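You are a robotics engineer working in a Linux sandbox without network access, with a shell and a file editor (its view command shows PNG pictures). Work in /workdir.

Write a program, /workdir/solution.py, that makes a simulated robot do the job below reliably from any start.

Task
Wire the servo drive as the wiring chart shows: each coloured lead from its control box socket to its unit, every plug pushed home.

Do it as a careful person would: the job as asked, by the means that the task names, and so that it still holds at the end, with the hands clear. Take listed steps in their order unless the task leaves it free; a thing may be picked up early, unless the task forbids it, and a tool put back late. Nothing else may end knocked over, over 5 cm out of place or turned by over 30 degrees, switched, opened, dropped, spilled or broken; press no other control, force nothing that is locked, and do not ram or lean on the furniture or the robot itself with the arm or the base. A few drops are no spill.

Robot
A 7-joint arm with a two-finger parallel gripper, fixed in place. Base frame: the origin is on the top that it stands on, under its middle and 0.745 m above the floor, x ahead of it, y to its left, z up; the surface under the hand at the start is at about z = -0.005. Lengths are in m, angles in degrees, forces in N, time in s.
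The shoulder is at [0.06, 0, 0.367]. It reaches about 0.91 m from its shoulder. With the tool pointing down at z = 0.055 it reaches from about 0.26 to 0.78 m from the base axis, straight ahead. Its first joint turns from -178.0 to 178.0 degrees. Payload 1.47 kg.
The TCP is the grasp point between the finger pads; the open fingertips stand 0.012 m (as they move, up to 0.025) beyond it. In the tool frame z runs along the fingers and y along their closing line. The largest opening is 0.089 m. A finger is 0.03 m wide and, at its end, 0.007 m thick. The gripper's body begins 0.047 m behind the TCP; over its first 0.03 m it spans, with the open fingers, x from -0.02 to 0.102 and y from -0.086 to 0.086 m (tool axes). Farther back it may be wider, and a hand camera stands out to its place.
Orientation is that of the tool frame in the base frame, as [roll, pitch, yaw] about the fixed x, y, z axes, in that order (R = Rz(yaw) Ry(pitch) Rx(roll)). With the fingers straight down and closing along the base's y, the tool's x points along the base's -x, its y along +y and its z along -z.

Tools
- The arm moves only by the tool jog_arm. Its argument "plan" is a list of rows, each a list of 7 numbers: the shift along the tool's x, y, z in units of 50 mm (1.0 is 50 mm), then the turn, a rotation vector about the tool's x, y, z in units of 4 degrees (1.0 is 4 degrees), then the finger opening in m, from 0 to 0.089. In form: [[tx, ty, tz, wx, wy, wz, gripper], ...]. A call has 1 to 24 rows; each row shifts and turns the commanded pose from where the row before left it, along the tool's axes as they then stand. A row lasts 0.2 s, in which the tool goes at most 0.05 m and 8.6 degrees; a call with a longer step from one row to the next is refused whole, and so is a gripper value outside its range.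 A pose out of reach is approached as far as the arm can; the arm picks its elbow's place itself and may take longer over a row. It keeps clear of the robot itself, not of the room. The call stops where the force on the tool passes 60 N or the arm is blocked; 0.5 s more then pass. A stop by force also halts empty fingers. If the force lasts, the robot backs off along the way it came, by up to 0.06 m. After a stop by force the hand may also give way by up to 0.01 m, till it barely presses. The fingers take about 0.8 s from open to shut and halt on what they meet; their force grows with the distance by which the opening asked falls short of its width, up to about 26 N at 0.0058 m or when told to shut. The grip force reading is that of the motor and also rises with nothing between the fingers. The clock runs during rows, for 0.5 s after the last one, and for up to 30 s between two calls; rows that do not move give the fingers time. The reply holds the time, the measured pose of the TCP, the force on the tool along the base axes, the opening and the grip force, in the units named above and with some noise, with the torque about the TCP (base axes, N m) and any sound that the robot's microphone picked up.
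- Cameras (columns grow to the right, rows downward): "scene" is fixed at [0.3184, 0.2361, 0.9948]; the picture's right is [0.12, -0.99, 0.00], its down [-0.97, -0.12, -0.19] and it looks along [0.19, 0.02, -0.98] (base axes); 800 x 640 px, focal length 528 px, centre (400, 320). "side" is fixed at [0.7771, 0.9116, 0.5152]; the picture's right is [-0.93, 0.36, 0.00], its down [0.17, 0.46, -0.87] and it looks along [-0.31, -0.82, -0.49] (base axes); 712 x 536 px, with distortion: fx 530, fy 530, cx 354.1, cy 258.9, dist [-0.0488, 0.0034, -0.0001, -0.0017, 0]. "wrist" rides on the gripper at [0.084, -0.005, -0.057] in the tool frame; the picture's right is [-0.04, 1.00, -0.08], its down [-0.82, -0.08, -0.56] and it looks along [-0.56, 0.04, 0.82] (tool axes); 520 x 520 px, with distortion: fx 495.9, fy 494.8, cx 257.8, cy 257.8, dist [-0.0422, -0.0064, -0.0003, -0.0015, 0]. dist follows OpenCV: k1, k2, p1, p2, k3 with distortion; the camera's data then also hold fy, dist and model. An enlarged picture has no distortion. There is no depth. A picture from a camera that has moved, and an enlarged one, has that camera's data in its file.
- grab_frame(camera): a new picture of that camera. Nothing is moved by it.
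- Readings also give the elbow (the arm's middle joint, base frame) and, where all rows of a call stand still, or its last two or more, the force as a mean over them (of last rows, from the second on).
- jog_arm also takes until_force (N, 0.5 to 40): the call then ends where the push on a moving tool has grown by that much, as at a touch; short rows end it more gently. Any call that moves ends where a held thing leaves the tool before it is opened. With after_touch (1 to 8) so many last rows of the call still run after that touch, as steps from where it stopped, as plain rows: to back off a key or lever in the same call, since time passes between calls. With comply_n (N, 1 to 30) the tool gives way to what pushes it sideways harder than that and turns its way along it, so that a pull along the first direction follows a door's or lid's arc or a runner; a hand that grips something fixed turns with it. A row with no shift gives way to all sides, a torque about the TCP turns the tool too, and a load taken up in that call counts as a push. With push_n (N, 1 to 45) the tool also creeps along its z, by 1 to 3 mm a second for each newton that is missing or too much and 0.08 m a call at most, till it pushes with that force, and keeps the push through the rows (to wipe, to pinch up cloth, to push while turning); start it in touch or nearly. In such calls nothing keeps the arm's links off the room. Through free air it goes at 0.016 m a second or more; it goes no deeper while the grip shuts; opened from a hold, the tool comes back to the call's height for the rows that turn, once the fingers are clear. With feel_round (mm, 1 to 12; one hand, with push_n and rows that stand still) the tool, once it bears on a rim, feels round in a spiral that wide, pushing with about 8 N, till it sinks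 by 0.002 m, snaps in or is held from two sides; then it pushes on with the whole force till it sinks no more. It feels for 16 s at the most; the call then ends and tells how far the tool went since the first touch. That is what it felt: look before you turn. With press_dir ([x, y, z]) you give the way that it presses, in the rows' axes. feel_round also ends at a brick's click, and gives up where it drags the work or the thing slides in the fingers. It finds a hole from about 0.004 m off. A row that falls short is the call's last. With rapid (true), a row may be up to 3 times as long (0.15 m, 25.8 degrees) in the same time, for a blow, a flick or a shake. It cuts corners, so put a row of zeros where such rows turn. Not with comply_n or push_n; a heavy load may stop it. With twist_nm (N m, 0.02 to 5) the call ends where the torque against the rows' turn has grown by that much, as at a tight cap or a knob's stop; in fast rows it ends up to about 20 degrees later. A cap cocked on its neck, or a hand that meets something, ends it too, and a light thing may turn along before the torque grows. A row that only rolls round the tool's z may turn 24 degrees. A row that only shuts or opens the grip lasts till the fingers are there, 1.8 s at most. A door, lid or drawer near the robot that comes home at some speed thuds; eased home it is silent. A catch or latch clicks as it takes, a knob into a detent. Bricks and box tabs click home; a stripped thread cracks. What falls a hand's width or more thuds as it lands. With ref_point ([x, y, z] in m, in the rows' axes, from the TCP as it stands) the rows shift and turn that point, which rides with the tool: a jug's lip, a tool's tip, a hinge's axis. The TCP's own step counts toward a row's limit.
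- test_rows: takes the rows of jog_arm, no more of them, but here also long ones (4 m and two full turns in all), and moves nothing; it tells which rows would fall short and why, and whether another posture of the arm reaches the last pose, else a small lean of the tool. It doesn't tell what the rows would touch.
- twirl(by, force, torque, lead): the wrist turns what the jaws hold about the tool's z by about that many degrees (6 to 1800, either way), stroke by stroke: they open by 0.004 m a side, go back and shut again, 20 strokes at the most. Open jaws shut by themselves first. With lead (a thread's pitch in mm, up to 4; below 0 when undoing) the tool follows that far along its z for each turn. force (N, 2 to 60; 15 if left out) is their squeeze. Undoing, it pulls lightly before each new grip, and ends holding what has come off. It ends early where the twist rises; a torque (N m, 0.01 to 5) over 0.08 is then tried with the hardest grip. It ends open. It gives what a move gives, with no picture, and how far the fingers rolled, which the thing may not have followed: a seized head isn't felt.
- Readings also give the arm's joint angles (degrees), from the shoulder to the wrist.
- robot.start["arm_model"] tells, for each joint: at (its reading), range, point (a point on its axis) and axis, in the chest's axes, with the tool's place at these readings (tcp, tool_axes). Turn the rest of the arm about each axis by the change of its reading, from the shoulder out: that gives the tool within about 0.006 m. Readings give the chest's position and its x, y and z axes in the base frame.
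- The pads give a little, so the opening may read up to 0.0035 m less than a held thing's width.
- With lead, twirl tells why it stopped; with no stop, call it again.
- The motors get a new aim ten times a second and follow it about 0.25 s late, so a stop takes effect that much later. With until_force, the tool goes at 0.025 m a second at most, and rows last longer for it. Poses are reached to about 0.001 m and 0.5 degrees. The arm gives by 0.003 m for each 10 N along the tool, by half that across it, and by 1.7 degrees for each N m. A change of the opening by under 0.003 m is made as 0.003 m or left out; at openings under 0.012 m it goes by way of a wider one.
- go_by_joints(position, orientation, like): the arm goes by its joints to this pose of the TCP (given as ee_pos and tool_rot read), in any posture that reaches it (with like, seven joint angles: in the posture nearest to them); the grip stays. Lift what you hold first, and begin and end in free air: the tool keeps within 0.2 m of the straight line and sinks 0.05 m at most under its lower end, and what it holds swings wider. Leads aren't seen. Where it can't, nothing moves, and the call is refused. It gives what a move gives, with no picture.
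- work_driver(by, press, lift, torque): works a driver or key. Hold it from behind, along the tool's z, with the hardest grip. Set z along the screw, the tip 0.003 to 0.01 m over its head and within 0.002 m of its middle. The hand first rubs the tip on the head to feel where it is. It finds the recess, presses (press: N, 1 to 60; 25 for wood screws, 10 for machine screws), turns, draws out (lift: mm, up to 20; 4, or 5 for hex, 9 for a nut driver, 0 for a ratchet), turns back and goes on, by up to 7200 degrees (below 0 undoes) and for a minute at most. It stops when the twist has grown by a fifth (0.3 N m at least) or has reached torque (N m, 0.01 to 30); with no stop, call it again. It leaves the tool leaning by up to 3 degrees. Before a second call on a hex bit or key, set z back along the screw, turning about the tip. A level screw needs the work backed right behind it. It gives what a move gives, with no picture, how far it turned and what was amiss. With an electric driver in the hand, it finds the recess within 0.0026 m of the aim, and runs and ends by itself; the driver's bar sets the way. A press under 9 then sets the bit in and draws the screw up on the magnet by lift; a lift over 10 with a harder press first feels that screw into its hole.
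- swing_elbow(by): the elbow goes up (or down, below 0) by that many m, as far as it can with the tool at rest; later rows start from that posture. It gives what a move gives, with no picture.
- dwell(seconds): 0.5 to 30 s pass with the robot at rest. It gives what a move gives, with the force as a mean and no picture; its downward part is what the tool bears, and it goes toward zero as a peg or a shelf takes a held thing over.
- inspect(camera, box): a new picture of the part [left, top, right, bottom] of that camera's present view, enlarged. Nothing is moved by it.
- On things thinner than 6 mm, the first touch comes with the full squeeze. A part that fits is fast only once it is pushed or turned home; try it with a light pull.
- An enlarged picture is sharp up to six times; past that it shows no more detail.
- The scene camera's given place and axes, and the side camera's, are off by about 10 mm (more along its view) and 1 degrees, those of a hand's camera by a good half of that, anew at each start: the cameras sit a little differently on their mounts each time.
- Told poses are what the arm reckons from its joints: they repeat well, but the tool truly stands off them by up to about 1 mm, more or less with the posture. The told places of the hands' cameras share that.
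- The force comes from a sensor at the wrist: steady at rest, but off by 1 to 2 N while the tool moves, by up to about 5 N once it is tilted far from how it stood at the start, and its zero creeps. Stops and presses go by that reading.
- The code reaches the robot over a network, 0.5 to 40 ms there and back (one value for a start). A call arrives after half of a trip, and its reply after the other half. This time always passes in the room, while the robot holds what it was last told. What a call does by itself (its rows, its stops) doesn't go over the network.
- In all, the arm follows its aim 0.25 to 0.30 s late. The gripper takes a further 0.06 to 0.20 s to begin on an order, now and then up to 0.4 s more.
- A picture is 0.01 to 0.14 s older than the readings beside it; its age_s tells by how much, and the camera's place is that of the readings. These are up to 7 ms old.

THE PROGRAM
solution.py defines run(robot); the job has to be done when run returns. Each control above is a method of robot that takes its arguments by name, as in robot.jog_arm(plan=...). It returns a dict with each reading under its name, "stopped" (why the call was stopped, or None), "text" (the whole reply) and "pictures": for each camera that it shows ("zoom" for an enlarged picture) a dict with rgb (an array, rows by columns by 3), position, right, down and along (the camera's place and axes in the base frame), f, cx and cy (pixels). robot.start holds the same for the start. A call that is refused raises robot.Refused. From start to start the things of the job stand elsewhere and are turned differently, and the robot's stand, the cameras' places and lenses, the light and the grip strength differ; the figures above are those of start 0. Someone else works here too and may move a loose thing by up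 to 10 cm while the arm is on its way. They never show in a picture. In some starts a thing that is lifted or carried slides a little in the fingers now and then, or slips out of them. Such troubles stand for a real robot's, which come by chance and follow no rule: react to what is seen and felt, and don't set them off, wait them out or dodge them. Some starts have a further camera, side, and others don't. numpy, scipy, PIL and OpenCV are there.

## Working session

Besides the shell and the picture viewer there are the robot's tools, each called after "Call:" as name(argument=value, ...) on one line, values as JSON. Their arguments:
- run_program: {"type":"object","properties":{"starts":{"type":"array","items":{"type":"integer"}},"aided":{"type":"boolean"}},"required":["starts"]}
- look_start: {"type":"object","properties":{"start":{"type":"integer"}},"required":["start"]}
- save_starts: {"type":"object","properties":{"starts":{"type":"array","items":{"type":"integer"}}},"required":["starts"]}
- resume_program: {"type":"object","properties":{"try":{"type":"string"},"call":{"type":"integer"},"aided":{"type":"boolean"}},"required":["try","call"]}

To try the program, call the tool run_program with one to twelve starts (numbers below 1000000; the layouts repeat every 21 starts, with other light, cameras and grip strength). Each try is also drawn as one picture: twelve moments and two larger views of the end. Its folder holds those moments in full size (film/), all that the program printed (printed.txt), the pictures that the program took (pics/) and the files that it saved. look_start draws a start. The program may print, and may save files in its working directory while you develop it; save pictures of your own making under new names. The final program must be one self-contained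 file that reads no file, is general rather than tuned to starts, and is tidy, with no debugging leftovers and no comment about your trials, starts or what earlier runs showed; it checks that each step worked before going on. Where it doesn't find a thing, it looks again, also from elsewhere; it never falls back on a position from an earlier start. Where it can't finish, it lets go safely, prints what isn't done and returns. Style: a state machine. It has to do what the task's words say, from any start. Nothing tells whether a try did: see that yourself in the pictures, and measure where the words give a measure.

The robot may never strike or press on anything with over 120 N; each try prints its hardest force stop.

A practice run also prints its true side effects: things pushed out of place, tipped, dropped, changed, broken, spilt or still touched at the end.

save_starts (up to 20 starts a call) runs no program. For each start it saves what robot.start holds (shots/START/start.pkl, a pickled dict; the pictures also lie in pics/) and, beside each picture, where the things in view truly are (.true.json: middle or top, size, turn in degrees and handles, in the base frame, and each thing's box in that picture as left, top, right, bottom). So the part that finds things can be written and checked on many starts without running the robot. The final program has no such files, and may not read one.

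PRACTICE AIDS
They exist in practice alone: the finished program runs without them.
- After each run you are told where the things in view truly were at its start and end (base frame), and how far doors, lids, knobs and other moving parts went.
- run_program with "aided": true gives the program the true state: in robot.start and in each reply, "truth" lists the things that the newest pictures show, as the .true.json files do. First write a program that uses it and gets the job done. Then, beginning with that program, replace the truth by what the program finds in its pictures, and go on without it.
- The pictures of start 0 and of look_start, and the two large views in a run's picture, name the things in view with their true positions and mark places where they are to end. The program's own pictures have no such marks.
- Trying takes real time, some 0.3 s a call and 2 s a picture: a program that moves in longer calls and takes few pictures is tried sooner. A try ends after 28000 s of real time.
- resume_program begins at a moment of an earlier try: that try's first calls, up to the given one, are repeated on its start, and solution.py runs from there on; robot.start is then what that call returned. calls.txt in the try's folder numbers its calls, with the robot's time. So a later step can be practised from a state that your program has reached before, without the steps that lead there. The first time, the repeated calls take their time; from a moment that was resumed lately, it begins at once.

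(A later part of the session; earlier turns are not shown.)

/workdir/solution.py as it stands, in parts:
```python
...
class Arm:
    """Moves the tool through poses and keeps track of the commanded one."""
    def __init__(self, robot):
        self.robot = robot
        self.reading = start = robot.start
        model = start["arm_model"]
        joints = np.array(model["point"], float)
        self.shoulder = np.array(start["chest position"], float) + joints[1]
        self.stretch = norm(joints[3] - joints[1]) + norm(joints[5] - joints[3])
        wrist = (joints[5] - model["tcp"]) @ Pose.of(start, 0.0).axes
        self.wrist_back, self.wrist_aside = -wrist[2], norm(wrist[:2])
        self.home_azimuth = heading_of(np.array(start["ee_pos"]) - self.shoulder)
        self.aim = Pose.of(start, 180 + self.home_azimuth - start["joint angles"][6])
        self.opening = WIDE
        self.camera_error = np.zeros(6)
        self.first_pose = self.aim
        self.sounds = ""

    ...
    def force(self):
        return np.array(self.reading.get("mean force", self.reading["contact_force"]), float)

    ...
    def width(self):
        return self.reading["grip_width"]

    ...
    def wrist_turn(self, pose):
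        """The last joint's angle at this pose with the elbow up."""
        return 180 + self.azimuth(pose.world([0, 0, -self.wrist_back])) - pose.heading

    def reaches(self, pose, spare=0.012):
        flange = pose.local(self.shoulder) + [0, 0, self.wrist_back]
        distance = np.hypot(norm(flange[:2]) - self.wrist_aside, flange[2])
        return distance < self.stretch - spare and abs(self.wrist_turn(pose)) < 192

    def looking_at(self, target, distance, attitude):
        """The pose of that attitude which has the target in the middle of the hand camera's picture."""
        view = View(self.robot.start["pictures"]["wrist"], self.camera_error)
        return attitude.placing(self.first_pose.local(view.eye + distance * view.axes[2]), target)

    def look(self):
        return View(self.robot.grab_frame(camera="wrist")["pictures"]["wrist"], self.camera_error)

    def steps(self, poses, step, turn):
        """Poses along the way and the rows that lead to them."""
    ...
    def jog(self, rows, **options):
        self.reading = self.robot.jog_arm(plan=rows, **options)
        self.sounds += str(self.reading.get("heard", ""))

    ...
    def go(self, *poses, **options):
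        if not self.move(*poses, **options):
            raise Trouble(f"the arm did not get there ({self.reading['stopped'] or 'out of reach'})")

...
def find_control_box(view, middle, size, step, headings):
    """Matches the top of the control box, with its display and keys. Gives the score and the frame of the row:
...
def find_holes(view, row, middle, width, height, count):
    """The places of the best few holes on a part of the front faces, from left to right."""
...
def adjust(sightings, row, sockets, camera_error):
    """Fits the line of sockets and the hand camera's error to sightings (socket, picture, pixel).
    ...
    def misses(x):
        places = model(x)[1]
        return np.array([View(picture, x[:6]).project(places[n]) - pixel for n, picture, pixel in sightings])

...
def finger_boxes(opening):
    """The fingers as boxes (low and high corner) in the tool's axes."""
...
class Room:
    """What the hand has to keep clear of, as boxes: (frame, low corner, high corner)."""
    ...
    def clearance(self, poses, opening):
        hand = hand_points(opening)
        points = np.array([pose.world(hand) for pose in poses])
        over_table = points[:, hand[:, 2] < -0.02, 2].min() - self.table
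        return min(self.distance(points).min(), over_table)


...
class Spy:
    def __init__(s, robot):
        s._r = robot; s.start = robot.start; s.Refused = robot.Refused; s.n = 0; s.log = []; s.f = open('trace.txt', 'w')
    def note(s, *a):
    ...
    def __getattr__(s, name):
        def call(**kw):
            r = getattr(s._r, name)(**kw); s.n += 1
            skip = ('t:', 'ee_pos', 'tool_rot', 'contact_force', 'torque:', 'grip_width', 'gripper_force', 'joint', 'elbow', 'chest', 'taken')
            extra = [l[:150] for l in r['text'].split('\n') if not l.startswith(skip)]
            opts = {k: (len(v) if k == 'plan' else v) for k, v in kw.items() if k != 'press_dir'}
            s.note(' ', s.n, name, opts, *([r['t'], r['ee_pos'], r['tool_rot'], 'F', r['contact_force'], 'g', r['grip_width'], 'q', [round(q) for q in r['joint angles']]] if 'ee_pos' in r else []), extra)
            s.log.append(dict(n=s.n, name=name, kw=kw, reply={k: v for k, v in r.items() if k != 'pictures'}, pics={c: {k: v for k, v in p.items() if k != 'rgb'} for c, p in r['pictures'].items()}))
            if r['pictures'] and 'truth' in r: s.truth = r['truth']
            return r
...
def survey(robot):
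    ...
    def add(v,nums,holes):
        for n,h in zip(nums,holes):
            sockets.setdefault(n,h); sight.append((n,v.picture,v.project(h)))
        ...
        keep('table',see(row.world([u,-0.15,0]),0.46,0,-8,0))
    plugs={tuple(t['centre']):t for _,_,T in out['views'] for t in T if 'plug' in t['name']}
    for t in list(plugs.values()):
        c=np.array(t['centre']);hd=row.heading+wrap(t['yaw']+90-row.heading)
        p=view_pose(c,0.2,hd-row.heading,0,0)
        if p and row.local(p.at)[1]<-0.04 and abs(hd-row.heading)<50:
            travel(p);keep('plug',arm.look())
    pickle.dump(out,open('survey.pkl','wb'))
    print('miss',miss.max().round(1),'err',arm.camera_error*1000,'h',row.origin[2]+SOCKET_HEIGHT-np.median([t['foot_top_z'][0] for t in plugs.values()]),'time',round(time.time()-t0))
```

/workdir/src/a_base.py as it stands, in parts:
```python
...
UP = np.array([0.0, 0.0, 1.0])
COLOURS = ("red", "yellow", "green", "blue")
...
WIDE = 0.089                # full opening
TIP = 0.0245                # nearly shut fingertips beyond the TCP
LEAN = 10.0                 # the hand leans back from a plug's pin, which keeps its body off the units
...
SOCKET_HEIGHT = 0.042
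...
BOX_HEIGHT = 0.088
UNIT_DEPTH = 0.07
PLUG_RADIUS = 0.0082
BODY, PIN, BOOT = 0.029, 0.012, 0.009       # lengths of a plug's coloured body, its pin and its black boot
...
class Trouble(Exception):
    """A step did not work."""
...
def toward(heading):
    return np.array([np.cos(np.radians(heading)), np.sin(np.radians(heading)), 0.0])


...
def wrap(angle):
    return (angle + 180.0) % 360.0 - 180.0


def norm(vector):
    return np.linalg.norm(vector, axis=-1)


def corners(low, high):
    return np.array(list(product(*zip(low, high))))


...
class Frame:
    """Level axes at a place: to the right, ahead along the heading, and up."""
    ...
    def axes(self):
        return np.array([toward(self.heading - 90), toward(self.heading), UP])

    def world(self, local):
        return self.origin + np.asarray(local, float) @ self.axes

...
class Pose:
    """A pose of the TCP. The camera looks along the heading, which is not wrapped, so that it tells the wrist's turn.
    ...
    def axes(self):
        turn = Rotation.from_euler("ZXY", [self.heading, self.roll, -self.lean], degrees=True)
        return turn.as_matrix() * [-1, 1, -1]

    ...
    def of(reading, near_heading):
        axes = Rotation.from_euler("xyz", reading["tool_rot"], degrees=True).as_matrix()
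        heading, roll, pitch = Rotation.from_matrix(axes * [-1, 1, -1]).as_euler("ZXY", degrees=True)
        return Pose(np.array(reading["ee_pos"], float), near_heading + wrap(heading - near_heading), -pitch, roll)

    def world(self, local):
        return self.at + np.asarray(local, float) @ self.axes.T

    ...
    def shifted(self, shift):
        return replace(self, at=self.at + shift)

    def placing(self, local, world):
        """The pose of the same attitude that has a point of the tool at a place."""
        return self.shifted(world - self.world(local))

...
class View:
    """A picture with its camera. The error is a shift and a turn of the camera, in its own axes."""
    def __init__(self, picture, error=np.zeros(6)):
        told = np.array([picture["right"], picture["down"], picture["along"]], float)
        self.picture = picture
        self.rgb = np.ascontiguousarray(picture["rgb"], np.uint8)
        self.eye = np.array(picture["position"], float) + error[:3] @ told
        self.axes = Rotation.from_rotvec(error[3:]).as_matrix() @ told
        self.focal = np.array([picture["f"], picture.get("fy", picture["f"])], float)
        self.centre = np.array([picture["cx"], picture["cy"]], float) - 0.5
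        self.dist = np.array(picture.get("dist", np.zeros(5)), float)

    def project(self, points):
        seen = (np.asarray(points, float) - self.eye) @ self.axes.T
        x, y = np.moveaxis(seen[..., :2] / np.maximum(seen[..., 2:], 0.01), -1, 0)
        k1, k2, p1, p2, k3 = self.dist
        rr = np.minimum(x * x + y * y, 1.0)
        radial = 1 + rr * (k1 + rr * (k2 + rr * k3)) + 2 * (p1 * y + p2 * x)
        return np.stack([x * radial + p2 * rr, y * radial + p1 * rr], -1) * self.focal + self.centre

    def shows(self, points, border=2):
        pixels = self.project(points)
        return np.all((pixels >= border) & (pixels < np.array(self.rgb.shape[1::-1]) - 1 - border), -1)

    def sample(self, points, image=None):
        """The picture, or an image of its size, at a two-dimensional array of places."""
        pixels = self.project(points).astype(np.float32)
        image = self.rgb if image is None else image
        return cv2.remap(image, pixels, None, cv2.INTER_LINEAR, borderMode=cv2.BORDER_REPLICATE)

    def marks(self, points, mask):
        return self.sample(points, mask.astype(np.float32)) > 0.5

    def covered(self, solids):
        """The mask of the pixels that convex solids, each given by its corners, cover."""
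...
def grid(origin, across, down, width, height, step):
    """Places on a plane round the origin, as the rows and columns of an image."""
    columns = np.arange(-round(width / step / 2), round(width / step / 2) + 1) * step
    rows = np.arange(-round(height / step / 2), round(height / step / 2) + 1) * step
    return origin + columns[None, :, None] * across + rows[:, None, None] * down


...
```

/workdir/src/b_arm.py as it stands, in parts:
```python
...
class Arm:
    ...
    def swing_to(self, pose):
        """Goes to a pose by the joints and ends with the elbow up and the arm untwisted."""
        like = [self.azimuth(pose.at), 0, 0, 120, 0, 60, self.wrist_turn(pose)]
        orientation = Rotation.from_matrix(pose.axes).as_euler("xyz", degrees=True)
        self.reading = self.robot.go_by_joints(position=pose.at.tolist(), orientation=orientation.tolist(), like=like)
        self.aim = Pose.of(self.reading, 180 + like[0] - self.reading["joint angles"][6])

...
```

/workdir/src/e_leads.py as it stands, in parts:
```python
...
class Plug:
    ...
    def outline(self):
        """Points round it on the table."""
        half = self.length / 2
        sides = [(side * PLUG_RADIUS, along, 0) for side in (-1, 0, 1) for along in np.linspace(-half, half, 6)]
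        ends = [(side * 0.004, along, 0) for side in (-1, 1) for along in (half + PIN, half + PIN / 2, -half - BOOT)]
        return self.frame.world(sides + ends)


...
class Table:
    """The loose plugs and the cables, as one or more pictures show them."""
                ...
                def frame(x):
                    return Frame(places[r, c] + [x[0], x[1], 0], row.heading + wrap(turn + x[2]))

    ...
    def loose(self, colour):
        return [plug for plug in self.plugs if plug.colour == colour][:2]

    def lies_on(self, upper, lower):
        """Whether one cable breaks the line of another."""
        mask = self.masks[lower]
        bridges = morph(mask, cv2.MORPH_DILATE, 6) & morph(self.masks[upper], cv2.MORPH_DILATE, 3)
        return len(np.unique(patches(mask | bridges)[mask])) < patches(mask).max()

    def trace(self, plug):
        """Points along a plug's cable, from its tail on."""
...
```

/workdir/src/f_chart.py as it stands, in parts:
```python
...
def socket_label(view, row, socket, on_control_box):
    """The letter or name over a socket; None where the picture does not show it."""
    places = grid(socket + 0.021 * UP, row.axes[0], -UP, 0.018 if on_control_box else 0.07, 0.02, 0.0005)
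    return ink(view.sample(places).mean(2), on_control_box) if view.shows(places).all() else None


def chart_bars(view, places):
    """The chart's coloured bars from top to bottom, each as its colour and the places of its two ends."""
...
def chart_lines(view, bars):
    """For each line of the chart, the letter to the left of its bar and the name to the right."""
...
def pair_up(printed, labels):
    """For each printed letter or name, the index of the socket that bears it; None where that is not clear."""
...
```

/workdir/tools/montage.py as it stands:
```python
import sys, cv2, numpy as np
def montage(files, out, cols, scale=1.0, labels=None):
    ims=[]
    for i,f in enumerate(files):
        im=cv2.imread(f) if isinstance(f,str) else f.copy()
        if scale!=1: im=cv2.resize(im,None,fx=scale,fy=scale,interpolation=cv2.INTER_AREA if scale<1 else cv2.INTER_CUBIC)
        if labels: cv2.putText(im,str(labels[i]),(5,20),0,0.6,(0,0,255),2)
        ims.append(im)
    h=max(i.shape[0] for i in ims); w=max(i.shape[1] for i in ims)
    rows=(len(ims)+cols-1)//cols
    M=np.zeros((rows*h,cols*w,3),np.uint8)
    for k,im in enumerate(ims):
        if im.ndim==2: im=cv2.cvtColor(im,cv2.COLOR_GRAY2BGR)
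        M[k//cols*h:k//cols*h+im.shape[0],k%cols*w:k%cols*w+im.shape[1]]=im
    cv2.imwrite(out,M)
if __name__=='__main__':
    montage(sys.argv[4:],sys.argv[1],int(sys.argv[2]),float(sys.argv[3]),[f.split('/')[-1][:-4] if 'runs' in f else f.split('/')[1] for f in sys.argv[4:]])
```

```bash
cd /workdir && cat > src/g_plan.py <<'E'
# ------------------------------------------------------------------------------------------------- what to do

@dataclass(frozen=True)
class Move:
    """The hand grips a lead at one pose and takes it to another: into a socket or, with none, to a better place."""
    plug: Plug
    grip: Pose
    opening: float
    goal: Pose
    socket: object
    cost: float


class Planner:
    """Finds moves for the leads as they lie on the table."""

    def __init__(self, job, table):
        self.job, self.table = job, table
        self.arm, self.row, self.room = job.arm, job.row, job.room

    def fits(self, pose, opening):
        return self.arm.reaches(pose) and self.room.clearance([pose], opening) > 0.0025

    def grip_pose(self, place, ahead, attitude, opening, gap):
        """The pose that has the place between the fingers, ahead of their middle, and a gap under their tips."""
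        pose = attitude.placing([-ahead, 0, TIP], place)
        lowest = min(pose.world(corners(*box))[:, 2].min() for box in finger_boxes(opening)[:2])
        return pose.shifted(pose.axes[:, 2] * (self.room.table + gap - lowest) / pose.axes[2, 2])

    @staticmethod
    def in_jaws(points, pose, half_width):
        local = pose.local(points)
        return bool(np.any((abs(local[:, 0]) < 0.0175) & (abs(local[:, 1]) < half_width)))

    def others(self, plug):
        """Points of the other plugs, and of the other leads' cables."""
        plugs = [other.outline() for other in self.table.plugs if other is not plug]
        cables = [points for colour, points in self.table.cables.items() if colour != plug.colour]
        return np.concatenate(plugs + [np.zeros((0, 3))]), np.concatenate(cables)

    def plug_grips(self, plug, heading):
        """Cost, pose and opening of the ways to grip a plug with the hand at about that heading, cheapest first."""
        plugs, cables = self.others(plug)
        ways = [(abs(skew) / 8 + abs(lean - LEAN) / 8 + abs(roll) / 4, skew, lean, roll)
                for skew, lean, roll in product((0, -8, 8, -16, 16), (LEAN, LEAN + 8), (0, -7, 7))]
        for cost, skew, lean, roll in sorted(ways):
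            opening = 0.024 + 0.0005 * abs(skew)
            attitude = Pose(plug.frame.origin, heading + skew, lean, roll)
            pose = self.grip_pose(plug.frame.origin, 0.009, attitude, opening, 0.001)
            if self.in_jaws(cables, pose, opening / 2 + 0.008):
                pose, cost = self.grip_pose(plug.frame.origin, 0.009, attitude, opening, 0.0045), cost + 3
            if self.fits(pose, opening) and not self.in_jaws(plugs, pose, opening / 2 + 0.012):
                yield cost, pose, opening

    def seat_pose(self, plug, grip, socket):
        """The pose that has the plug home, rolled no more than the arm's reach asks for."""
        front = held_front(plug, grip)
        for roll in sorted(range(-55, 56, 5), key=abs):
            pose = Pose(grip.at, self.row.heading, grip.lean, roll).placing(front, self.job.sockets[socket])
            if self.fits(pose, 0.022) and self.arm.reaches(pose, 0.02):
                return pose
        return None

    def turn_of(self, plug, left):
        """How far the left or the right plug of a lead is turned from the row's heading, with the cable untwisted."""
        spread = 60 if left else -60
        return spread + wrap(plug.frame.heading - self.row.heading - spread)

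    def insertion(self, plug, socket):
        heading = self.row.heading + self.turn_of(plug, socket == self.job.wiring[plug.colour][0])
        for cost, grip, opening in self.plug_grips(plug, heading):
            goal = self.seat_pose(plug, grip, socket)
            if goal:
                return Move(plug, grip, opening, goal, socket, cost)
        return None

    def pairs(self, colour):
        """The loose plugs of a lead, each with the socket that leaves its cable uncrossed."""
        plugs = self.table.loose(colour)
        sockets = [socket for socket in self.job.wiring[colour] if socket not in self.job.seated]
        if not plugs or len(sockets) < 2:
            return list(zip(plugs, sockets))
        line = self.table.trace(plugs[0])
        ring = np.array([plugs[0].frame.origin, *line, *[plug.frame.origin for plug in plugs[1:]]])
        left = np.cross(ring, np.roll(ring, -1, 0))[:, 2].sum() > 0
        return list(zip(plugs, sockets if left else sockets[::-1]))

    def choose(self):
        moves = []
        for colour, sockets in self.job.wiring.items():
            pairs = self.pairs(colour)
            span = norm(self.job.sockets[sockets[0]] - self.job.sockets[sockets[1]])
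            for plug, socket in pairs:
                move = self.insertion(plug, socket)
                if not move:
                    continue
                cost = move.cost + 40 * span - 30 * any(n in self.job.seated for n in sockets)
                cost += 8 * sum(self.table.lies_on(other, colour) for other in COLOURS if other != colour)
                for other, _ in pairs:
                    if other is not plug:
                        past = self.row.local(other.frame.origin)[0] - self.row.local(self.job.sockets[socket])[0]
                        cost += 20 * ((past if socket == sockets[0] else -past) < 0.03) + 10 * abs(past)
                moves.append(replace(move, cost=cost))
        return min(moves, key=lambda move: move.cost, default=None)


def held_front(plug, grip):
    """The middle of the front of a gripped plug's body, in the tool's axes."""
    return grip.local(plug.frame.origin + plug.length / 2 * toward(grip.heading))


E
cat > src/h_job.py <<'E'
# ----------------------------------------------------------------------------------------------------- the job

class Job:
    """The state machine. Each state is a method that returns the next state."""

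    def __init__(self, robot):
        self.robot = robot
        self.arm = Arm(robot)
        self.row = self.room = self.move = None
        self.sockets = {}       # 0 to 3 on the control box and 4 to 7 on the units, each from the left
        self.labels = []
        self.wiring = {}        # for each colour, its left and its right socket
        self.seated = set()

    def run(self):
        state = self.find_row
        troubles = 0
        while state:
            self.robot.note('STATE', state.__name__)
            try:
                state = state()
            except Trouble as trouble:
                print(self.robot.n, state.__name__, trouble); self.robot.note('TROUBLE', trouble)
                troubles += 1
                if troubles > 3 or not self.wiring: return
                self.arm.grip(0.026)
                self.arm.move(self.arm.aim.shifted(-0.08 * self.arm.aim.axes[:, 2]))
                state = self.survey

    # Getting about.

    def travel(self, pose, **options):
        """Goes to a pose, straight or over whatever is in the way."""
        ends = [self.arm.aim, pose]
        needed = min(0.015, 0.9 * self.room.clearance(ends, self.arm.opening))
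        for height in (0.0, 0.16, 0.24, 0.3):
            way = [end.shifted((height - end.at[2]) * UP) for end in ends if end.at[2] < height] + [pose]
            if self.room.clearance(self.arm.steps(way, 0.02, 10)[0], self.arm.opening) >= needed:
                return self.arm.go(*way, settle=2, **options)
        raise Trouble("there is no free way")

    def go_to_middle(self):
        self.arm.opening = WIDE
        middle = Pose(self.row.world([0, -0.17, 0.3]), self.row.heading)
        self.travel(middle)
        if abs(self.arm.reading["joint angles"][2]) > 45:
            self.arm.swing_to(middle)

    def view_of(self, target, distance, turn=0.0, lean=0.0, roll=0.0):
        """A picture of the target, from as near to that attitude as the arm gets; None if it gets nowhere near."""
        arm = self.arm
        for tried in sorted(range(-50, 51, 5), key=lambda tried: abs(tried - roll)):
            pose = arm.looking_at(target, distance, Pose(target, self.row.heading + turn, lean, tried))
            from_base = norm((pose.world([[0, 0, 0], [0, 0, -arm.wrist_back]]) - arm.shoulder)[:, :2]).min()
            if (arm.reaches(pose, 0.025) and abs(arm.wrist_turn(pose)) < 175 and from_base > 0.27
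                    and pose.at[2] > 0.08 and self.room.clearance([pose], WIDE) > 0.025):
                self.travel(pose)
                return arm.look()
        return None

    def hand_mask(self, view):
        return view.covered([self.arm.pose.world(corners(*box)) for box in finger_boxes(self.arm.width - 0.004)[:6]])

    # States that find things.

    def find_row(self):
        arm = self.arm
        view = View(self.robot.grab_frame(camera="scene")["pictures"]["scene"])
        middle = view.eye + view.axes[2] * (BOX_HEIGHT - 0.005 - view.eye[2]) / view.axes[2, 2]
        row = find_control_box(view, middle, 1.2, 0.004, range(0, 360, 4))[1]
        azimuth = arm.azimuth(row.origin)
        self.row = row = Frame(row.origin, azimuth + (row.heading - azimuth) % 360)
        self.room = Room(row, UNIT_PLACES)
        arm.go(arm.aim.shifted(min(0, -0.03 - row.local(arm.aim.at)[1]) * row.axes[1]))
        middle = row.world([0, -0.17, 0.3])
        arm.go(Pose(middle, 180 + arm.azimuth(middle) - np.clip(arm.wrist_turn(arm.aim), -120, 120)))
        arm.swing_to(Pose(middle, row.heading))
        top = row.world([0, UNIT_DEPTH / 2, BOX_HEIGHT])
        score, self.row = find_control_box(self.view_of(top, 0.33), top, 0.36, 0.0015, row.heading + np.arange(-6, 7))
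        self.room = Room(self.row, UNIT_PLACES)
        return self.measure_sockets

    def measure_sockets(self):
        sightings, self.sockets = [], {}

        def sight(numbers, across, width, height, attitude):
            target = self.row.world([across, 0, SOCKET_HEIGHT])
            view = self.view_of(target, 0.26, *attitude)
            holes = find_holes(view, self.row, target, width, height, len(numbers)) if view else []
            if len(holes) == len(numbers):
                for number, hole in zip(numbers, holes):
                    self.sockets.setdefault(number, hole)
                    sightings.append((number, view.picture, view.project(hole)))
                self.row, self.sockets, self.arm.camera_error, self.misses = adjust(sightings, self.row, self.sockets, self.arm.camera_error)

        for attitude in ((0, 25, 0), (30, 15, -30), (30, 10, 30), (-25, 15, 30), (-25, 10, -30)):
            sight((0, 1, 2, 3), 0.0, 0.165, 0.03 if sightings else 0.04, attitude)
        near = np.sign(self.row.local(self.arm.shoulder)[0])
        for side, numbers in ((-1, (4, 5)), (1, (6, 7))):
            self.go_to_middle()
            for attitude in ((-25 * near, 22), (-15 * near, 5)) if side == near else ((0, 25), (25 * near, 25)):
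                sight(numbers, 0.225 * side, 0.19, 0.016, attitude)
        self.robot.note('cal', self.arm.camera_error, self.misses.round(1), self.row, self.row.local(list(self.sockets.values())))
        self.labels = [[] for _ in range(8)]
        for number, picture, _ in sightings:
            label = socket_label(View(picture, self.arm.camera_error), self.row, self.sockets[number], number < 4)
            if label is not None:
                self.labels[number].append(label)
        self.room = Room(self.row, [self.row.local(self.sockets[number])[0] for number in range(4, 8)])
        return self.read_chart

    def read_chart(self):
        self.go_to_middle()
        for across, distance, lean in ((0, 0.5, 52), (-0.1, 0.55, 48), (0.1, 0.55, 48), (0, 0.42, 58)):
            target = self.row.world([across, 0.16, 0.28])
            view = self.view_of(target, distance, lean=lean)
            bars = chart_bars(view, grid(target, self.row.axes[0], -UP, 0.8, 0.4, 0.001)) if view else []
            if sorted(colour for colour, _ in bars) != sorted(COLOURS):
                continue
            letters, names = chart_lines(view, bars)
            outlets, units = pair_up(letters, self.labels[:4]), pair_up(names, self.labels[4:])
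            if outlets is not None and units is not None:
                for (colour, _), outlet, unit in zip(bars, outlets, units):
                    self.wiring[colour] = sorted((int(outlet), int(unit) + 4), key=lambda n: self.row.local(self.sockets[n])[0])
                self.robot.note(self.wiring)
                return self.touch_table
        raise Trouble("the chart could not be read")

    def overview(self):
        self.go_to_middle()
        views = []
        near = np.sign(self.row.local(self.arm.shoulder)[0])
        for across in (-0.28 * near, 0.28 * near, 0):
            view = self.view_of(self.row.world([across, -0.15, 0]), 0.46, lean=-8)
            if view:
                views.append((view, self.hand_mask(view)))
        if abs(self.arm.reading["joint angles"][2]) > 45:
            self.go_to_middle()
        table = Table(views, self.row, self.room, self.row.world([0, -0.18, 0]), 1.04, 0.52)
        self.robot.draw(self, table, views)
        return table

    def touch_table(self):
        table = self.overview()
        things = np.concatenate([plug.outline() for plug in table.plugs] + list(table.cables.values()))
        spots = grid(self.row.world([0, -0.15, 0]), *self.row.axes[:2], 0.24, 0.2, 0.02).reshape(-1, 3)
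        spot = max(spots, key=lambda spot: min(norm(things - spot).min(), 0.06) - 0.05 * norm(spot - self.row.origin))
        self.arm.opening = 0.02
        pose = Pose(spot + TIP * UP, self.row.heading)
        self.travel(pose.shifted(0.015 * UP))
        self.arm.move(pose.shifted(-0.012 * UP), step=0.001, until_force=3)
        self.room.table = self.arm.pose.at[2] - TIP
        self.robot.note('table', self.room.table, self.row.origin[2], self.robot.table_z())
        self.arm.go(pose.shifted(0.1 * UP))
        return self.survey

    # States that wire.

    def survey(self):
        table = self.overview()
        if len(self.seated) == 8:
            print('all seated')
            return None
        self.move = Planner(self, table).choose()
        if not self.move:
            print('no move; seated', self.seated)
            return None
        return self.approach

    def approach(self):
        for _ in range(3):
            move = self.move
            self.robot.note(move)
            self.arm.opening = 0.06
            self.travel(move.grip.shifted(-0.075 * move.grip.axes[:, 2]))
            view = self.arm.look()
            table = Table([(view, self.hand_mask(view))], self.row, self.room, move.plug.frame.origin, 0.24, 0.24)
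            plugs = [plug for plug in table.loose(move.plug.colour) if norm(plug.frame.origin - move.plug.frame.origin) < 0.012]
            self.move = plugs and Planner(self, table).insertion(plugs[0], move.socket)
            if not self.move:
                raise Trouble("the plug is not where it was, or can't be gripped")
            if norm(self.move.grip.at - move.grip.at) < 0.01:
                return self.pick
        raise Trouble("the plug keeps moving")

    def pick(self):
        arm, move = self.arm, self.move
        self.robot.note(move)
        arm.opening = move.opening
        arm.go(move.grip.shifted(-0.05 * move.grip.axes[:, 2]), settle=4)
        arm.move(move.grip, step=0.004, until_force=4)
        if norm(arm.pose.at - move.grip.at) > 0.005:
            raise Trouble("the fingers met something")
        arm.grip(0)
        self.robot.keep('gripped', self, arm.look())
        if not 0.012 < arm.width < 0.0185:
            raise Trouble(f"the fingers missed the plug {arm.width}")
        return self.carry

    def carry(self):
        arm, move = self.arm, self.move
        before = move.goal.shifted(-(PIN + 0.008) * self.row.axes[1])
        lifted = arm.aim.shifted(-0.085 * arm.aim.axes[:, 2])
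        arm.go(lifted, before.shifted(-0.045 * before.axes[:, 2]), before, step=0.02, until_force=6, settle=1)
        self.robot.keep('carried', self, arm.look())
        if not 0.012 < arm.width < 0.0185:
            raise Trouble("the plug slipped out")
        return self.insert

    def insert(self):
        arm, move = self.arm, self.move
        ahead = self.row.axes[1]
        off = lambda: ((arm.pose.at - move.goal.at) @ self.row.axes.T * 1000).round(1)
        arm.sounds = ""
        arm.move(move.goal.shifted(0.002 * ahead), step=0.002, until_force=3)
        touch = off()
        arm.jog([[0.0] * 7] * 3, push_n=24, feel_round=4, press_dir=(ahead @ arm.aim.axes).tolist())
        arm.aim = arm.pose
        self.robot.note('INSERT', move.plug.colour, move.socket, move.goal.roll, touch, off(), arm.sounds, arm.reading['stopped'])
        if "snap" not in arm.sounds:
            print('no snap', move.plug.colour, move.socket, touch, off())
        home = arm.aim
        if arm.move(home.shifted(-0.008 * ahead), step=0.0005, until_force=3):
            raise Trouble("the plug is not fast")
        self.robot.note('PULL', off(), arm.force @ self.row.axes.T)
        arm.move(home)
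        self.robot.keep('seated', self, arm.look())
        self.seated.add(move.socket)
        self.room.plugs[move.socket] = (Frame(self.sockets[move.socket], self.row.heading), (-PLUG_RADIUS, -BODY - BOOT, -PLUG_RADIUS), (PLUG_RADIUS, 0, PLUG_RADIUS))
        arm.grip(0.024)
        arm.go(home.shifted(-0.06 * home.axes[:, 2]), step=0.02, until_force=5)
        return self.survey


def run(robot):
    Job(robot).run()
E
sed -i 's/^UNIT_DEPTH = 0.07/UNIT_DEPTH = 0.07\nUNIT_PLACES = (-0.28, -0.17, 0.17, 0.28)/' src/a_base.py
cat > src/dev.py <<'E'


# ---- development only
import pickle, time, traceback
np.set_printoptions(precision=4, suppress=True, linewidth=200)
class Spy:
    def __init__(s, robot):
        s._r = robot; s.start = robot.start; s.Refused = robot.Refused; s.n = 0; s.log = []; s.f = open('trace.txt', 'w'); s.truth = robot.start.get('truth', []); s.kept = []
    def note(s, *a):
        print(*a, file=s.f, flush=True)
    def __getattr__(s, name):
        def call(**kw):
            r = getattr(s._r, name)(**kw); s.n += 1
            skip = ('t:', 'ee_pos', 'tool_rot', 'contact_force', 'torque:', 'grip_width', 'gripper_force', 'joint', 'elbow', 'chest', 'taken', 'mean force')
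            extra = [l[:110] for l in r['text'].split('\n') if not l.startswith(skip)]
            opts = {k: (len(v) if k == 'plan' else v) for k, v in kw.items() if k not in ('press_dir', 'like', 'position', 'orientation')}
            s.note(' ', s.n, name, opts, *([r['t'], r['ee_pos'], r['tool_rot'], 'F', r['contact_force'], 'g', r['grip_width'], 'q', [round(q) for q in r['joint angles']]] if 'ee_pos' in r else []), extra)
            s.log.append(dict(n=s.n, name=name, kw=kw, reply={k: v for k, v in r.items() if k != 'pictures'}))
            if r['pictures'] and 'truth' in r: s.truth = r['truth']
            return r
        return call
    def table_z(s):
        return [t['foot_top_z'][0] for t in s.truth if 'plug' in t['name']][:3]
    def keep(s, tag, job, view):
        m = job.move
        s.kept.append(dict(tag=tag, n=s.n, colour=m.plug.colour, socket=m.socket, pose=vars(job.arm.pose), grip=vars(m.grip), goal=vars(m.goal), plug=(m.plug.frame.origin, m.plug.frame.heading, m.plug.length), width=job.arm.width, err=job.arm.camera_error, truth=s.truth))
    def draw(s, job, table, views):
        places = grid(job.row.world([0, -0.16, job.room.table - job.row.origin[2]]), job.row.axes[0], -job.row.axes[1], 0.96, 0.5, 0.0015)
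        im = np.zeros(places.shape, np.uint8); best = np.full(places.shape[:2], np.inf)
        for view, hand in views:
            off = np.where(view.shows(places) & ~view.marks(places, hand), norm(view.project(places) - view.centre), np.inf)
            im[off < best] = view.sample(places)[off < best]; best = np.minimum(best, off)
        px = lambda p: (int((job.row.local(p)[0] + 0.48) / 0.0015), int((0.09 - job.row.local(p)[1]) / 0.0015))
        for p in table.plugs:
            cv2.line(im, px(p.frame.origin), px(p.frame.world([0, 0.035, 0])), (255, 0, 255), 1)
            for q in table.trace(p): cv2.circle(im, px(q), 1, (255, 255, 255), -1)
        cv2.putText(im, str(s.n), (5, 325), 0, 0.6, (255, 0, 0), 2)
        cv2.imwrite(f'plan{s.n:04d}.png', im[:, :, ::-1])
        s.kept.append(dict(tag='table', n=s.n, row=vars(job.row), sockets=job.sockets, seated=set(job.seated), wiring=job.wiring, z=job.room.table, err=job.arm.camera_error, views=[(v.picture, h) for v, h in views], aim=vars(job.arm.aim)))
    def close(s):
        pickle.dump(s.log, open('log.pkl', 'wb')); pickle.dump(s.kept, open('kept.pkl', 'wb'))
_run = run
def run(robot):
    robot = Spy(robot)
    try: _run(robot)
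    finally: robot.close()
E
cat > tools/build.sh <<'E'
#!/bin/sh
cd /workdir; if [ "$1" = final ]; then cat src/[a-z]_*.py > solution.py; else cat src/[a-z]_*.py src/dev.py > solution.py; fi; python -m py_compile solution.py
E
chmod +x tools/build.sh; tools/build.sh
```

```text
(no output)
```

Call:
run_program(starts=[0,2,3,4], aided=true)

```text
start 0: the program ran to its end; ended at 479 s after 227 calls; force stops 0; side effects: none; picture: runs/012_start0/film.png
truly, at the start (base frame, m): red lead middle [0.375, 0.22, -0.001]; red plug middle [0.485, 0.28, 0.003], turned -87.0 degrees; red plug middle [0.461, 0.112, 0.003], turned -119.0 degrees; blue lead middle [0.517, 0.464, -0.003]; blue plug middle [0.638, 0.49, 0.003], turned -113.0 degrees; blue plug middle [0.571, 0.337, 0.003], turned -133.0 degrees; green lead middle [0.442, 0.286, -0.003]; green plug middle [0.561, 0.288, 0.003], turned -119.0 degrees; green plug middle [0.504, 0.183, 0.003], turned -119.0 degrees; yellow lead middle [0.331, 0.096, -0.003]; yellow plug middle [0.462, 0.047, 0.003], turned -135.0 degrees; yellow plug middle [0.335, 0.001, 0.003], turned -109.0 degrees; wiring chart middle [0.738, -0.015, 0.192], turned -135.0 degrees; pattern weight middle [0.387, -0.447, 0.017], turned -69.0 degrees
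truly, at the end (base frame, m): red lead middle [0.603, 0.264, 0.027]; red plug middle [0.759, 0.332, 0.038], turned -127.0 degrees; red plug middle [0.481, 0.115, 0.011], turned 165.0 degrees; blue lead middle [0.552, 0.206, 0.033]; blue plug middle [0.687, 0.243, 0.037], turned -127.0 degrees; blue plug middle [0.594, 0.127, 0.037], turned -128.0 degrees; green lead middle [0.438, 0.05, 0.023]; green plug middle [0.568, 0.094, 0.037], turned -129.0 degrees; green plug middle [0.399, -0.109, 0.036], turned -130.0 degrees; yellow lead middle [0.426, 0.081, 0.014]; yellow plug middle [0.539, 0.064, 0.039], turned -129.0 degrees; yellow plug middle [0.474, -0.022, 0.038], turned -129.0 degrees; wiring chart middle [0.738, -0.015, 0.192], turned -135.0 degrees
no snap yellow 3 [ -0.3 -10.    0.5] [-1.2 -2.8  2.9]
no snap green 7 [  1.4 -14.2   1.6] [-4.8  0.6  4.4]
192 insert the plug is not fast
203 approach the plug is not where it was, or can't be gripped
216 approach the plug is not where it was, or can't be gripped
227 approach the plug is not where it was, or can't be gripped

start 2: the program ran to its end; ended at 580 s after 281 calls; force stops 0; side effects: none; picture: runs/012_start2/film.png
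truly, at the start (base frame, m): red lead middle [0.111, -0.509, 0.0]; red plug middle [0.212, -0.413, 0.004], turned -61.0 degrees; red plug middle [0.211, -0.582, 0.004], turned -97.0 degrees; blue lead middle [0.212, -0.15, -0.001]; blue plug middle [0.345, -0.123, 0.004], turned -119.0 degrees; blue plug middle [0.268, -0.249, 0.004], turned -92.0 degrees; green lead middle [0.187, -0.409, -0.001]; green plug middle [0.302, -0.387, 0.004], turned -106.0 degrees; green plug middle [0.276, -0.434, 0.004], turned -71.0 degrees; yellow lead middle [0.047, -0.637, -0.001]; yellow plug middle [0.164, -0.61, 0.004], turned -103.0 degrees; yellow plug middle [0.13, -0.72, 0.004], turned -120.0 degrees
truly, at the end (base frame, m): red lead middle [0.247, -0.279, 0.023]; red plug middle [0.345, -0.176, 0.042], turned -94.0 degrees; red plug middle [0.331, -0.396, 0.041], turned -95.0 degrees; blue lead middle [0.242, -0.39, 0.019]; blue plug middle [0.338, -0.292, 0.041], turned -93.0 degrees; blue plug middle [0.323, -0.439, 0.04], turned -94.0 degrees; green lead middle [0.188, -0.651, 0.012]; green plug middle [0.251, -0.505, 0.004], turned -46.0 degrees; green plug middle [0.298, -0.745, 0.042], turned -94.0 degrees; yellow lead middle [0.211, -0.577, 0.023]; yellow plug middle [0.317, -0.526, 0.042], turned -95.0 degrees; yellow plug middle [0.308, -0.63, 0.042], turned -94.0 degrees; wiring chart middle [0.549, -0.45, 0.212], turned -95.0 degrees
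no snap yellow 3 [  0.  -13.2  -0.6] [ 2.5 -3.5  3. ]
no snap yellow 6 [  0.9 -12.5   0.5] [-2.9 -3.2  3.5]
no snap blue 1 [  0.2 -10.2   1.5] [-0.1 -2.8  3.6]
no snap blue 5 [ -0.5 -14.   -0.4] [ 2.8 -3.   1.5]
161 pick the fingers missed the plug 0.0064
182 carry the plug slipped out
no snap red 4 [ -1.7 -12.4   2. ] [-2.7 -4.4  3.6]
245 carry the arm did not get there (stopped in row 9: the force on the tool changed by as much as was asked; the commanded pose now lies on the row's line, as far along as the tool got)
no snap green 7 [  1.1 -11.9   2.4] [ 1.7 -3.5  5.8]
281 approach the plug is not where it was, or can't be gripped

start 3: the program ran to its end; ended at 530 s after 262 calls; force stops 0; side effects: none; picture: runs/012_start3/film.png
truly, at the start (base frame, m): red lead middle [0.234, -0.528, 0.003]; red plug middle [0.337, -0.466, 0.007], turned -87.0 degrees; red plug middle [0.341, -0.585, 0.007], turned -90.0 degrees; blue lead middle [0.221, -0.239, 0.001]; blue plug middle [0.318, -0.158, 0.007], turned -92.0 degrees; blue plug middle [0.319, -0.351, 0.007], turned -120.0 degrees; green lead middle [0.216, -0.48, 0.003]; green plug middle [0.32, -0.425, 0.007], turned -100.0 degrees; green plug middle [0.314, -0.563, 0.007], turned -97.0 degrees; yellow lead middle [0.145, -0.552, 0.004]; yellow plug middle [0.249, -0.502, 0.008], turned -107.0 degrees; yellow plug middle [0.236, -0.662, 0.007], turned -119.0 degrees; wiring chart middle [0.583, -0.422, 0.218], turned -91.0 degrees
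truly, at the end (base frame, m): red lead middle [0.29, -0.257, 0.025]; red plug middle [0.387, -0.146, 0.044], turned -91.0 degrees; red plug middle [0.379, -0.365, 0.044], turned -92.0 degrees; blue lead middle [0.281, -0.331, 0.02]; blue plug middle [0.383, -0.26, 0.044], turned -92.0 degrees; blue plug middle [0.377, -0.408, 0.043], turned -93.0 degrees; green lead middle [0.289, -0.581, 0.035]; green plug middle [0.375, -0.452, 0.044], turned -92.0 degrees; green plug middle [0.365, -0.715, 0.044], turned -92.0 degrees; yellow lead middle [0.267, -0.547, 0.021]; yellow plug middle [0.37, -0.496, 0.044], turned -92.0 degrees; yellow plug middle [0.37, -0.6, 0.044], turned -92.0 degrees; wiring chart middle [0.583, -0.422, 0.218], turned -91.0 degrees
no snap yellow 3 [ 1.1 -9.9  1.1] [ 1.3 -3.2  1.4]
no snap green 7 [-0.3 -5.9 -0.3] [-3.5  6.3  3.8]
171 insert the plug is not fast
230 pick the fingers missed the plug 0.0
all seated

start 4: the program ran to its end; ended at 403 s after 192 calls; force stops 0; side effects: none; picture: runs/012_start4/film.png
truly, at the start (base frame, m): red lead middle [0.315, 0.063, -0.005]; red plug middle [0.427, 0.106, -0.001], turned -99.0 degrees; red plug middle [0.406, -0.014, 0.0], turned -99.0 degrees; blue lead middle [0.505, 0.397, -0.006]; blue plug middle [0.602, 0.319, -0.001], turned -157.0 degrees; blue plug middle [0.521, 0.314, -0.001], turned -114.0 degrees; green lead middle [0.487, 0.181, -0.006]; green plug middle [0.611, 0.217, -0.001], turned -99.0 degrees; green plug middle [0.564, 0.123, -0.001], turned -76.0 degrees; yellow lead middle [0.287, -0.006, -0.005]; yellow plug middle [0.388, -0.07, -0.001], turned -152.0 degrees; yellow plug middle [0.282, -0.125, -0.001], turned -153.0 degrees
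truly, at the end (base frame, m): red lead middle [0.569, 0.175, 0.021]; red plug middle [0.726, 0.233, 0.034], turned -132.0 degrees; red plug middle [0.473, 0.021, 0.008], turned -178.0 degrees; blue lead middle [0.523, 0.161, 0.01]; blue plug middle [0.646, 0.152, 0.035], turned -133.0 degrees; blue plug middle [0.546, 0.04, 0.034], turned -132.0 degrees; green lead middle [0.378, -0.028, 0.016]; green plug middle [0.508, 0.109, 0.006], turned -43.0 degrees; green plug middle [0.338, -0.183, 0.035], turned -133.0 degrees; yellow lead middle [0.424, 0.027, 0.017]; yellow plug middle [0.489, -0.018, 0.033], turned -133.0 degrees; yellow plug middle [0.415, -0.098, 0.034], turned -134.0 degrees
no snap blue 5 [  0.3 -13.4   1.1] [-4.1 -4.3  5.2]
no snap yellow 3 [  0.8 -12.5   0.5] [-1.3 -2.9  4.9]
no snap yellow 6 [  0.1 -12.3   0.3] [-2.3 -3.   4. ]
no snap green 7 [  0.5 -12.9   0.7] [-4.  -1.8  3.4]
183 approach the plug is not where it was, or can't be gripped
no move; seated {1, 3, 4, 5, 6, 7}
```

```bash
cd /workdir && python tools/montage.py view/a.png 3 0.85 $(ls runs/012_start0/plan*.png | tail -n +2| head -9) $(ls runs/012_start4/plan*.png | tail -n +2); for s in 0 2 3 4; do grep -E "^(INSERT|PULL|table|cal)" runs/012_start$s/trace.txt | cut -c1-150; done
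```

```text
cal [ 0.0021  0.0018  0.0033 -0.0063  0.0038 -0.0033] [1.7 1.6 1.4 1.4 0.4 0.4 0.5 0.6 0.6 0.8 1.  1.2 0.3 0.3 0.4 0.6 2.7 2.4 2.2 2.1 0.3 0.4 0.5 0.4
table -0.0051 -0.004543096763264004 [-0.005, -0.005, -0.005]
INSERT yellow 6 -25 [ -0.3 -11.1   0.4] [-1.4 -0.6  1.4] snap stopped in row 3: it sank and bears again, or is held from two sides; the commanded pose
PULL [-1.5 -0.7  1.3] [0.7502 0.3423 0.2   ]
INSERT yellow 3 0 [ -0.3 -10.    0.5] [-1.2 -2.8  2.9]  stopped in row 3: it sank and bears again, or is held from two sides; the commanded pose is no
PULL [-1.  -3.   2.8] [0.485  0.5146 0.4   ]
INSERT blue 1 0 [-0.3 -9.5  0.7] [-0.2  0.6  2.4] snap stopped in row 3: it sank and bears again, or is held from two sides; the commanded pose is now
PULL [-0.2  0.6  2.3] [0.4226 0.5928 0.    ]
INSERT blue 5 25 [-0.2 -9.8  0.3] [0.5 0.6 1.4] snap stopped in row 3: it sank and bears again, or is held from two sides; the commanded pose is now t
PULL [0.4 0.6 1.3] [ 0.0169  0.7808 -0.1   ]
INSERT red 4 25 [  0.1 -10.2   1.2] [0.5 0.2 2.3] snap stopped in row 3: it sank and bears again, or is held from two sides; the commanded pose is now
PULL [0.5 0.2 2.3] [ 0.2039  0.5463 -0.5   ]
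INSERT green 2 0 [ -0.2 -13.7  -0.2] [-0.   1.8  0.5] snap stopped in row 3: it sank and bears again, or is held from two sides; the commanded pose is
PULL [-0.   1.8  0.5] [0.1881 0.4057 0.    ]
INSERT green 7 -25 [  1.4 -14.2   1.6] [-4.8  0.6  4.4]  stopped in row 3: the held thing left the tool; the commanded pose is now the measured one
cal [-0.0068  0.0051 -0.0016  0.0015  0.0066  0.0049] [0.3 0.2 0.3 0.3 0.2 0.2 0.2 0.3 0.3 0.3 0.3 0.4 0.3 0.3 0.3 0.3 0.6 0.5 0.5 0.4 0.1 0.2 0.1 0. 
table -0.0032000000000000015 -0.0011831862090157562 [-0.004, -0.004, -0.004]
INSERT yellow 3 0 [  0.  -13.2  -0.6] [ 2.5 -3.5  3. ]  stopped in row 3: it sank and bears again, or is held from two sides; the commanded pose is no
PULL [ 2.5 -3.5  2.9] [-0.4318  0.3654 -0.1   ]
INSERT yellow 6 -25 [  0.9 -12.5   0.5] [-2.9 -3.2  3.5]  stopped in row 3: it sank and bears again, or is held from two sides; the commanded pose is 
PULL [-2.8 -3.3  3.5] [-0.8387  0.4319  0.    ]
INSERT blue 1 0 [  0.2 -10.2   1.5] [-0.1 -2.8  3.6]  stopped in row 3: it sank and bears again, or is held from two sides; the commanded pose is now 
PULL [-0.1 -2.9  3.5] [-0.0664  0.7972  0.7   ]
INSERT blue 5 25 [ -0.5 -14.   -0.4] [ 2.8 -3.   1.5]  stopped in row 3: it sank and bears again, or is held from two sides; the commanded pose is now
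PULL [ 2.8 -3.1  1.4] [-0.1163  0.191   0.6   ]
INSERT red 4 -25 [ -1.7 -12.4   2. ] [-2.7 -4.4  3.6]  stopped in row 3: it sank and bears again, or is held from two sides; the commanded pose is now
PULL [-2.7 -4.5  3.5] [-0.5647  0.7557  0.9   ]
INSERT red 0 0 [  0.2 -13.4   0.1] [-1.6  2.3  0. ] snap stopped in row 3: it sank and bears again, or is held from two sides; the commanded pose is n
PULL [-1.6  2.2 -0.1] [-0.1495  0.5896  0.7   ]
INSERT green 7 -15 [  1.1 -11.9   2.4] [ 1.7 -3.5  5.8]  stopped in row 3: it sank and bears again, or is held from two sides; the commanded pose is n
PULL [ 1.7 -3.6  5.8] [-0.191  -0.1163  0.7   ]
cal [-0.005  -0.0021  0.0039 -0.0034 -0.0048  0.006 ] [0.4 0.5 0.6 0.8 0.4 0.4 0.5 0.6 1.3 1.2 1.1 1.  0.2 0.1 0.2 0.  1.2 1.1 1.  0.9 0.3 0.1 0.2 0.2
table -0.0010000000000000009 0.0017257268847072822 [-0.001, -0.001, -0.001]
INSERT yellow 6 -25 [ -1.3 -11.    0.6] [-2.2 -0.1  2. ] snap stopped in row 3: it sank and bears again, or is held from two sides; the commanded pose
PULL [-2.3 -0.2  1.9] [-0.4033  0.0856 -0.1   ]
INSERT yellow 3 0 [ 1.1 -9.9  1.1] [ 1.3 -3.2  1.4]  stopped in row 3: it sank and bears again, or is held from two sides; the commanded pose is now t
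PULL [ 1.3 -3.3  1.3] [0.0892 0.3034 0.    ]
INSERT blue 5 25 [  0.7 -11.    1. ] [2.4 0.3 2. ] snap stopped in row 3: it sank and bears again, or is held from two sides; the commanded pose is no
PULL [2.4 0.2 1.9] [-0.2035  0.0928  0.1   ]
INSERT blue 1 0 [-0.5 -7.5  1. ] [-0.9 -0.1  2. ] snap stopped in row 3: it sank and bears again, or is held from two sides; the commanded pose is now
PULL [-0.9 -0.2  2. ] [-0.5033  0.082   0.2   ]
INSERT red 4 -25 [ -0.3 -12.3  -0.2] [-1.5 -0.5  1.6] snap stopped in row 3: it sank and bears again, or is held from two sides; the commanded pose is
PULL [-1.5 -0.6  1.6] [ 0.1927  0.207  -0.5   ]
INSERT green 7 -25 [-0.3 -5.9 -0.3] [-3.5  6.3  3.8]  stopped in row 3: the held thing left the tool; the commanded pose is now the measured one
INSERT red 0 0 [-1.  -9.2  0.2] [-1.   0.5  0.7] snap stopped in row 3: it sank and bears again, or is held from two sides; the commanded pose is now 
PULL [-1.1  0.4  0.7] [-0.4105  0.2855  0.2   ]
INSERT green 7 -15 [  0.4 -10.7   0.3] [1.6 0.8 1.2] snap stopped in row 3: it sank and bears again, or is held from two sides; the commanded pose is 
PULL [1.7 0.8 1.2] [0.2855 0.4105 0.4   ]
INSERT green 2 0 [ 0.6 -8.4  1.2] [ 0.5 -0.2  2.5] snap stopped in row 3: it sank and bears again, or is held from two sides; the commanded pose is no
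PULL [ 0.5 -0.2  2.4] [-0.2998 -0.0108  0.2   ]
cal [ 0.0038  0.0018 -0.001   0.0081 -0.0017  0.0019] [0.7 0.6 0.6 0.5 0.2 0.2 0.2 0.2 0.6 0.6 0.6 0.5 0.3 0.3 0.3 0.3 0.4 0.5 0.5 0.5 0.1 0.3 0.2 0.3
table -0.007700000000000002 -0.00868496256742531 [-0.008, -0.009, -0.008]
INSERT blue 1 0 [  0.1 -11.    0.9] [ 0.2 -1.6  3.1] snap stopped in row 3: it sank and bears again, or is held from two sides; the commanded pose is 
PULL [ 0.2 -1.6  2.9] [-0.4696  0.6553  0.1   ]
INSERT blue 5 -25 [  0.3 -13.4   1.1] [-4.1 -4.3  5.2]  stopped in row 3: it sank and bears again, or is held from two sides; the commanded pose is no
PULL [-4.1 -4.3  5.2] [ 0.1981 -0.3616 -0.4   ]
INSERT yellow 3 0 [  0.8 -12.5   0.5] [-1.3 -2.9  4.9]  stopped in row 3: it sank and bears again, or is held from two sides; the commanded pose is no
PULL [-1.3 -3.   4.8] [ 0.0679 -0.0734  0.2   ]
INSERT yellow 6 -25 [  0.1 -12.3   0.3] [-2.3 -3.   4. ]  stopped in row 3: it sank and bears again, or is held from two sides; the commanded pose is 
PULL [-2.3 -3.   4. ] [-0.0111 -0.2826 -0.5   ]
INSERT red 4 25 [  0.4 -11.2   0.5] [2.2 1.2 4.8] snap stopped in row 3: it sank and bears again, or is held from two sides; the commanded pose is now
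PULL [2.2 1.1 4.8] [-0.1648  1.2095  0.9   ]
INSERT green 7 -25 [  0.5 -12.9   0.7] [-4.  -1.8  3.4]  stopped in row 3: it sank and bears again, or is held from two sides; the commanded pose is n
PULL [-4.  -1.9  3.3] [ 0.1413 -0.0055 -0.3   ]
```

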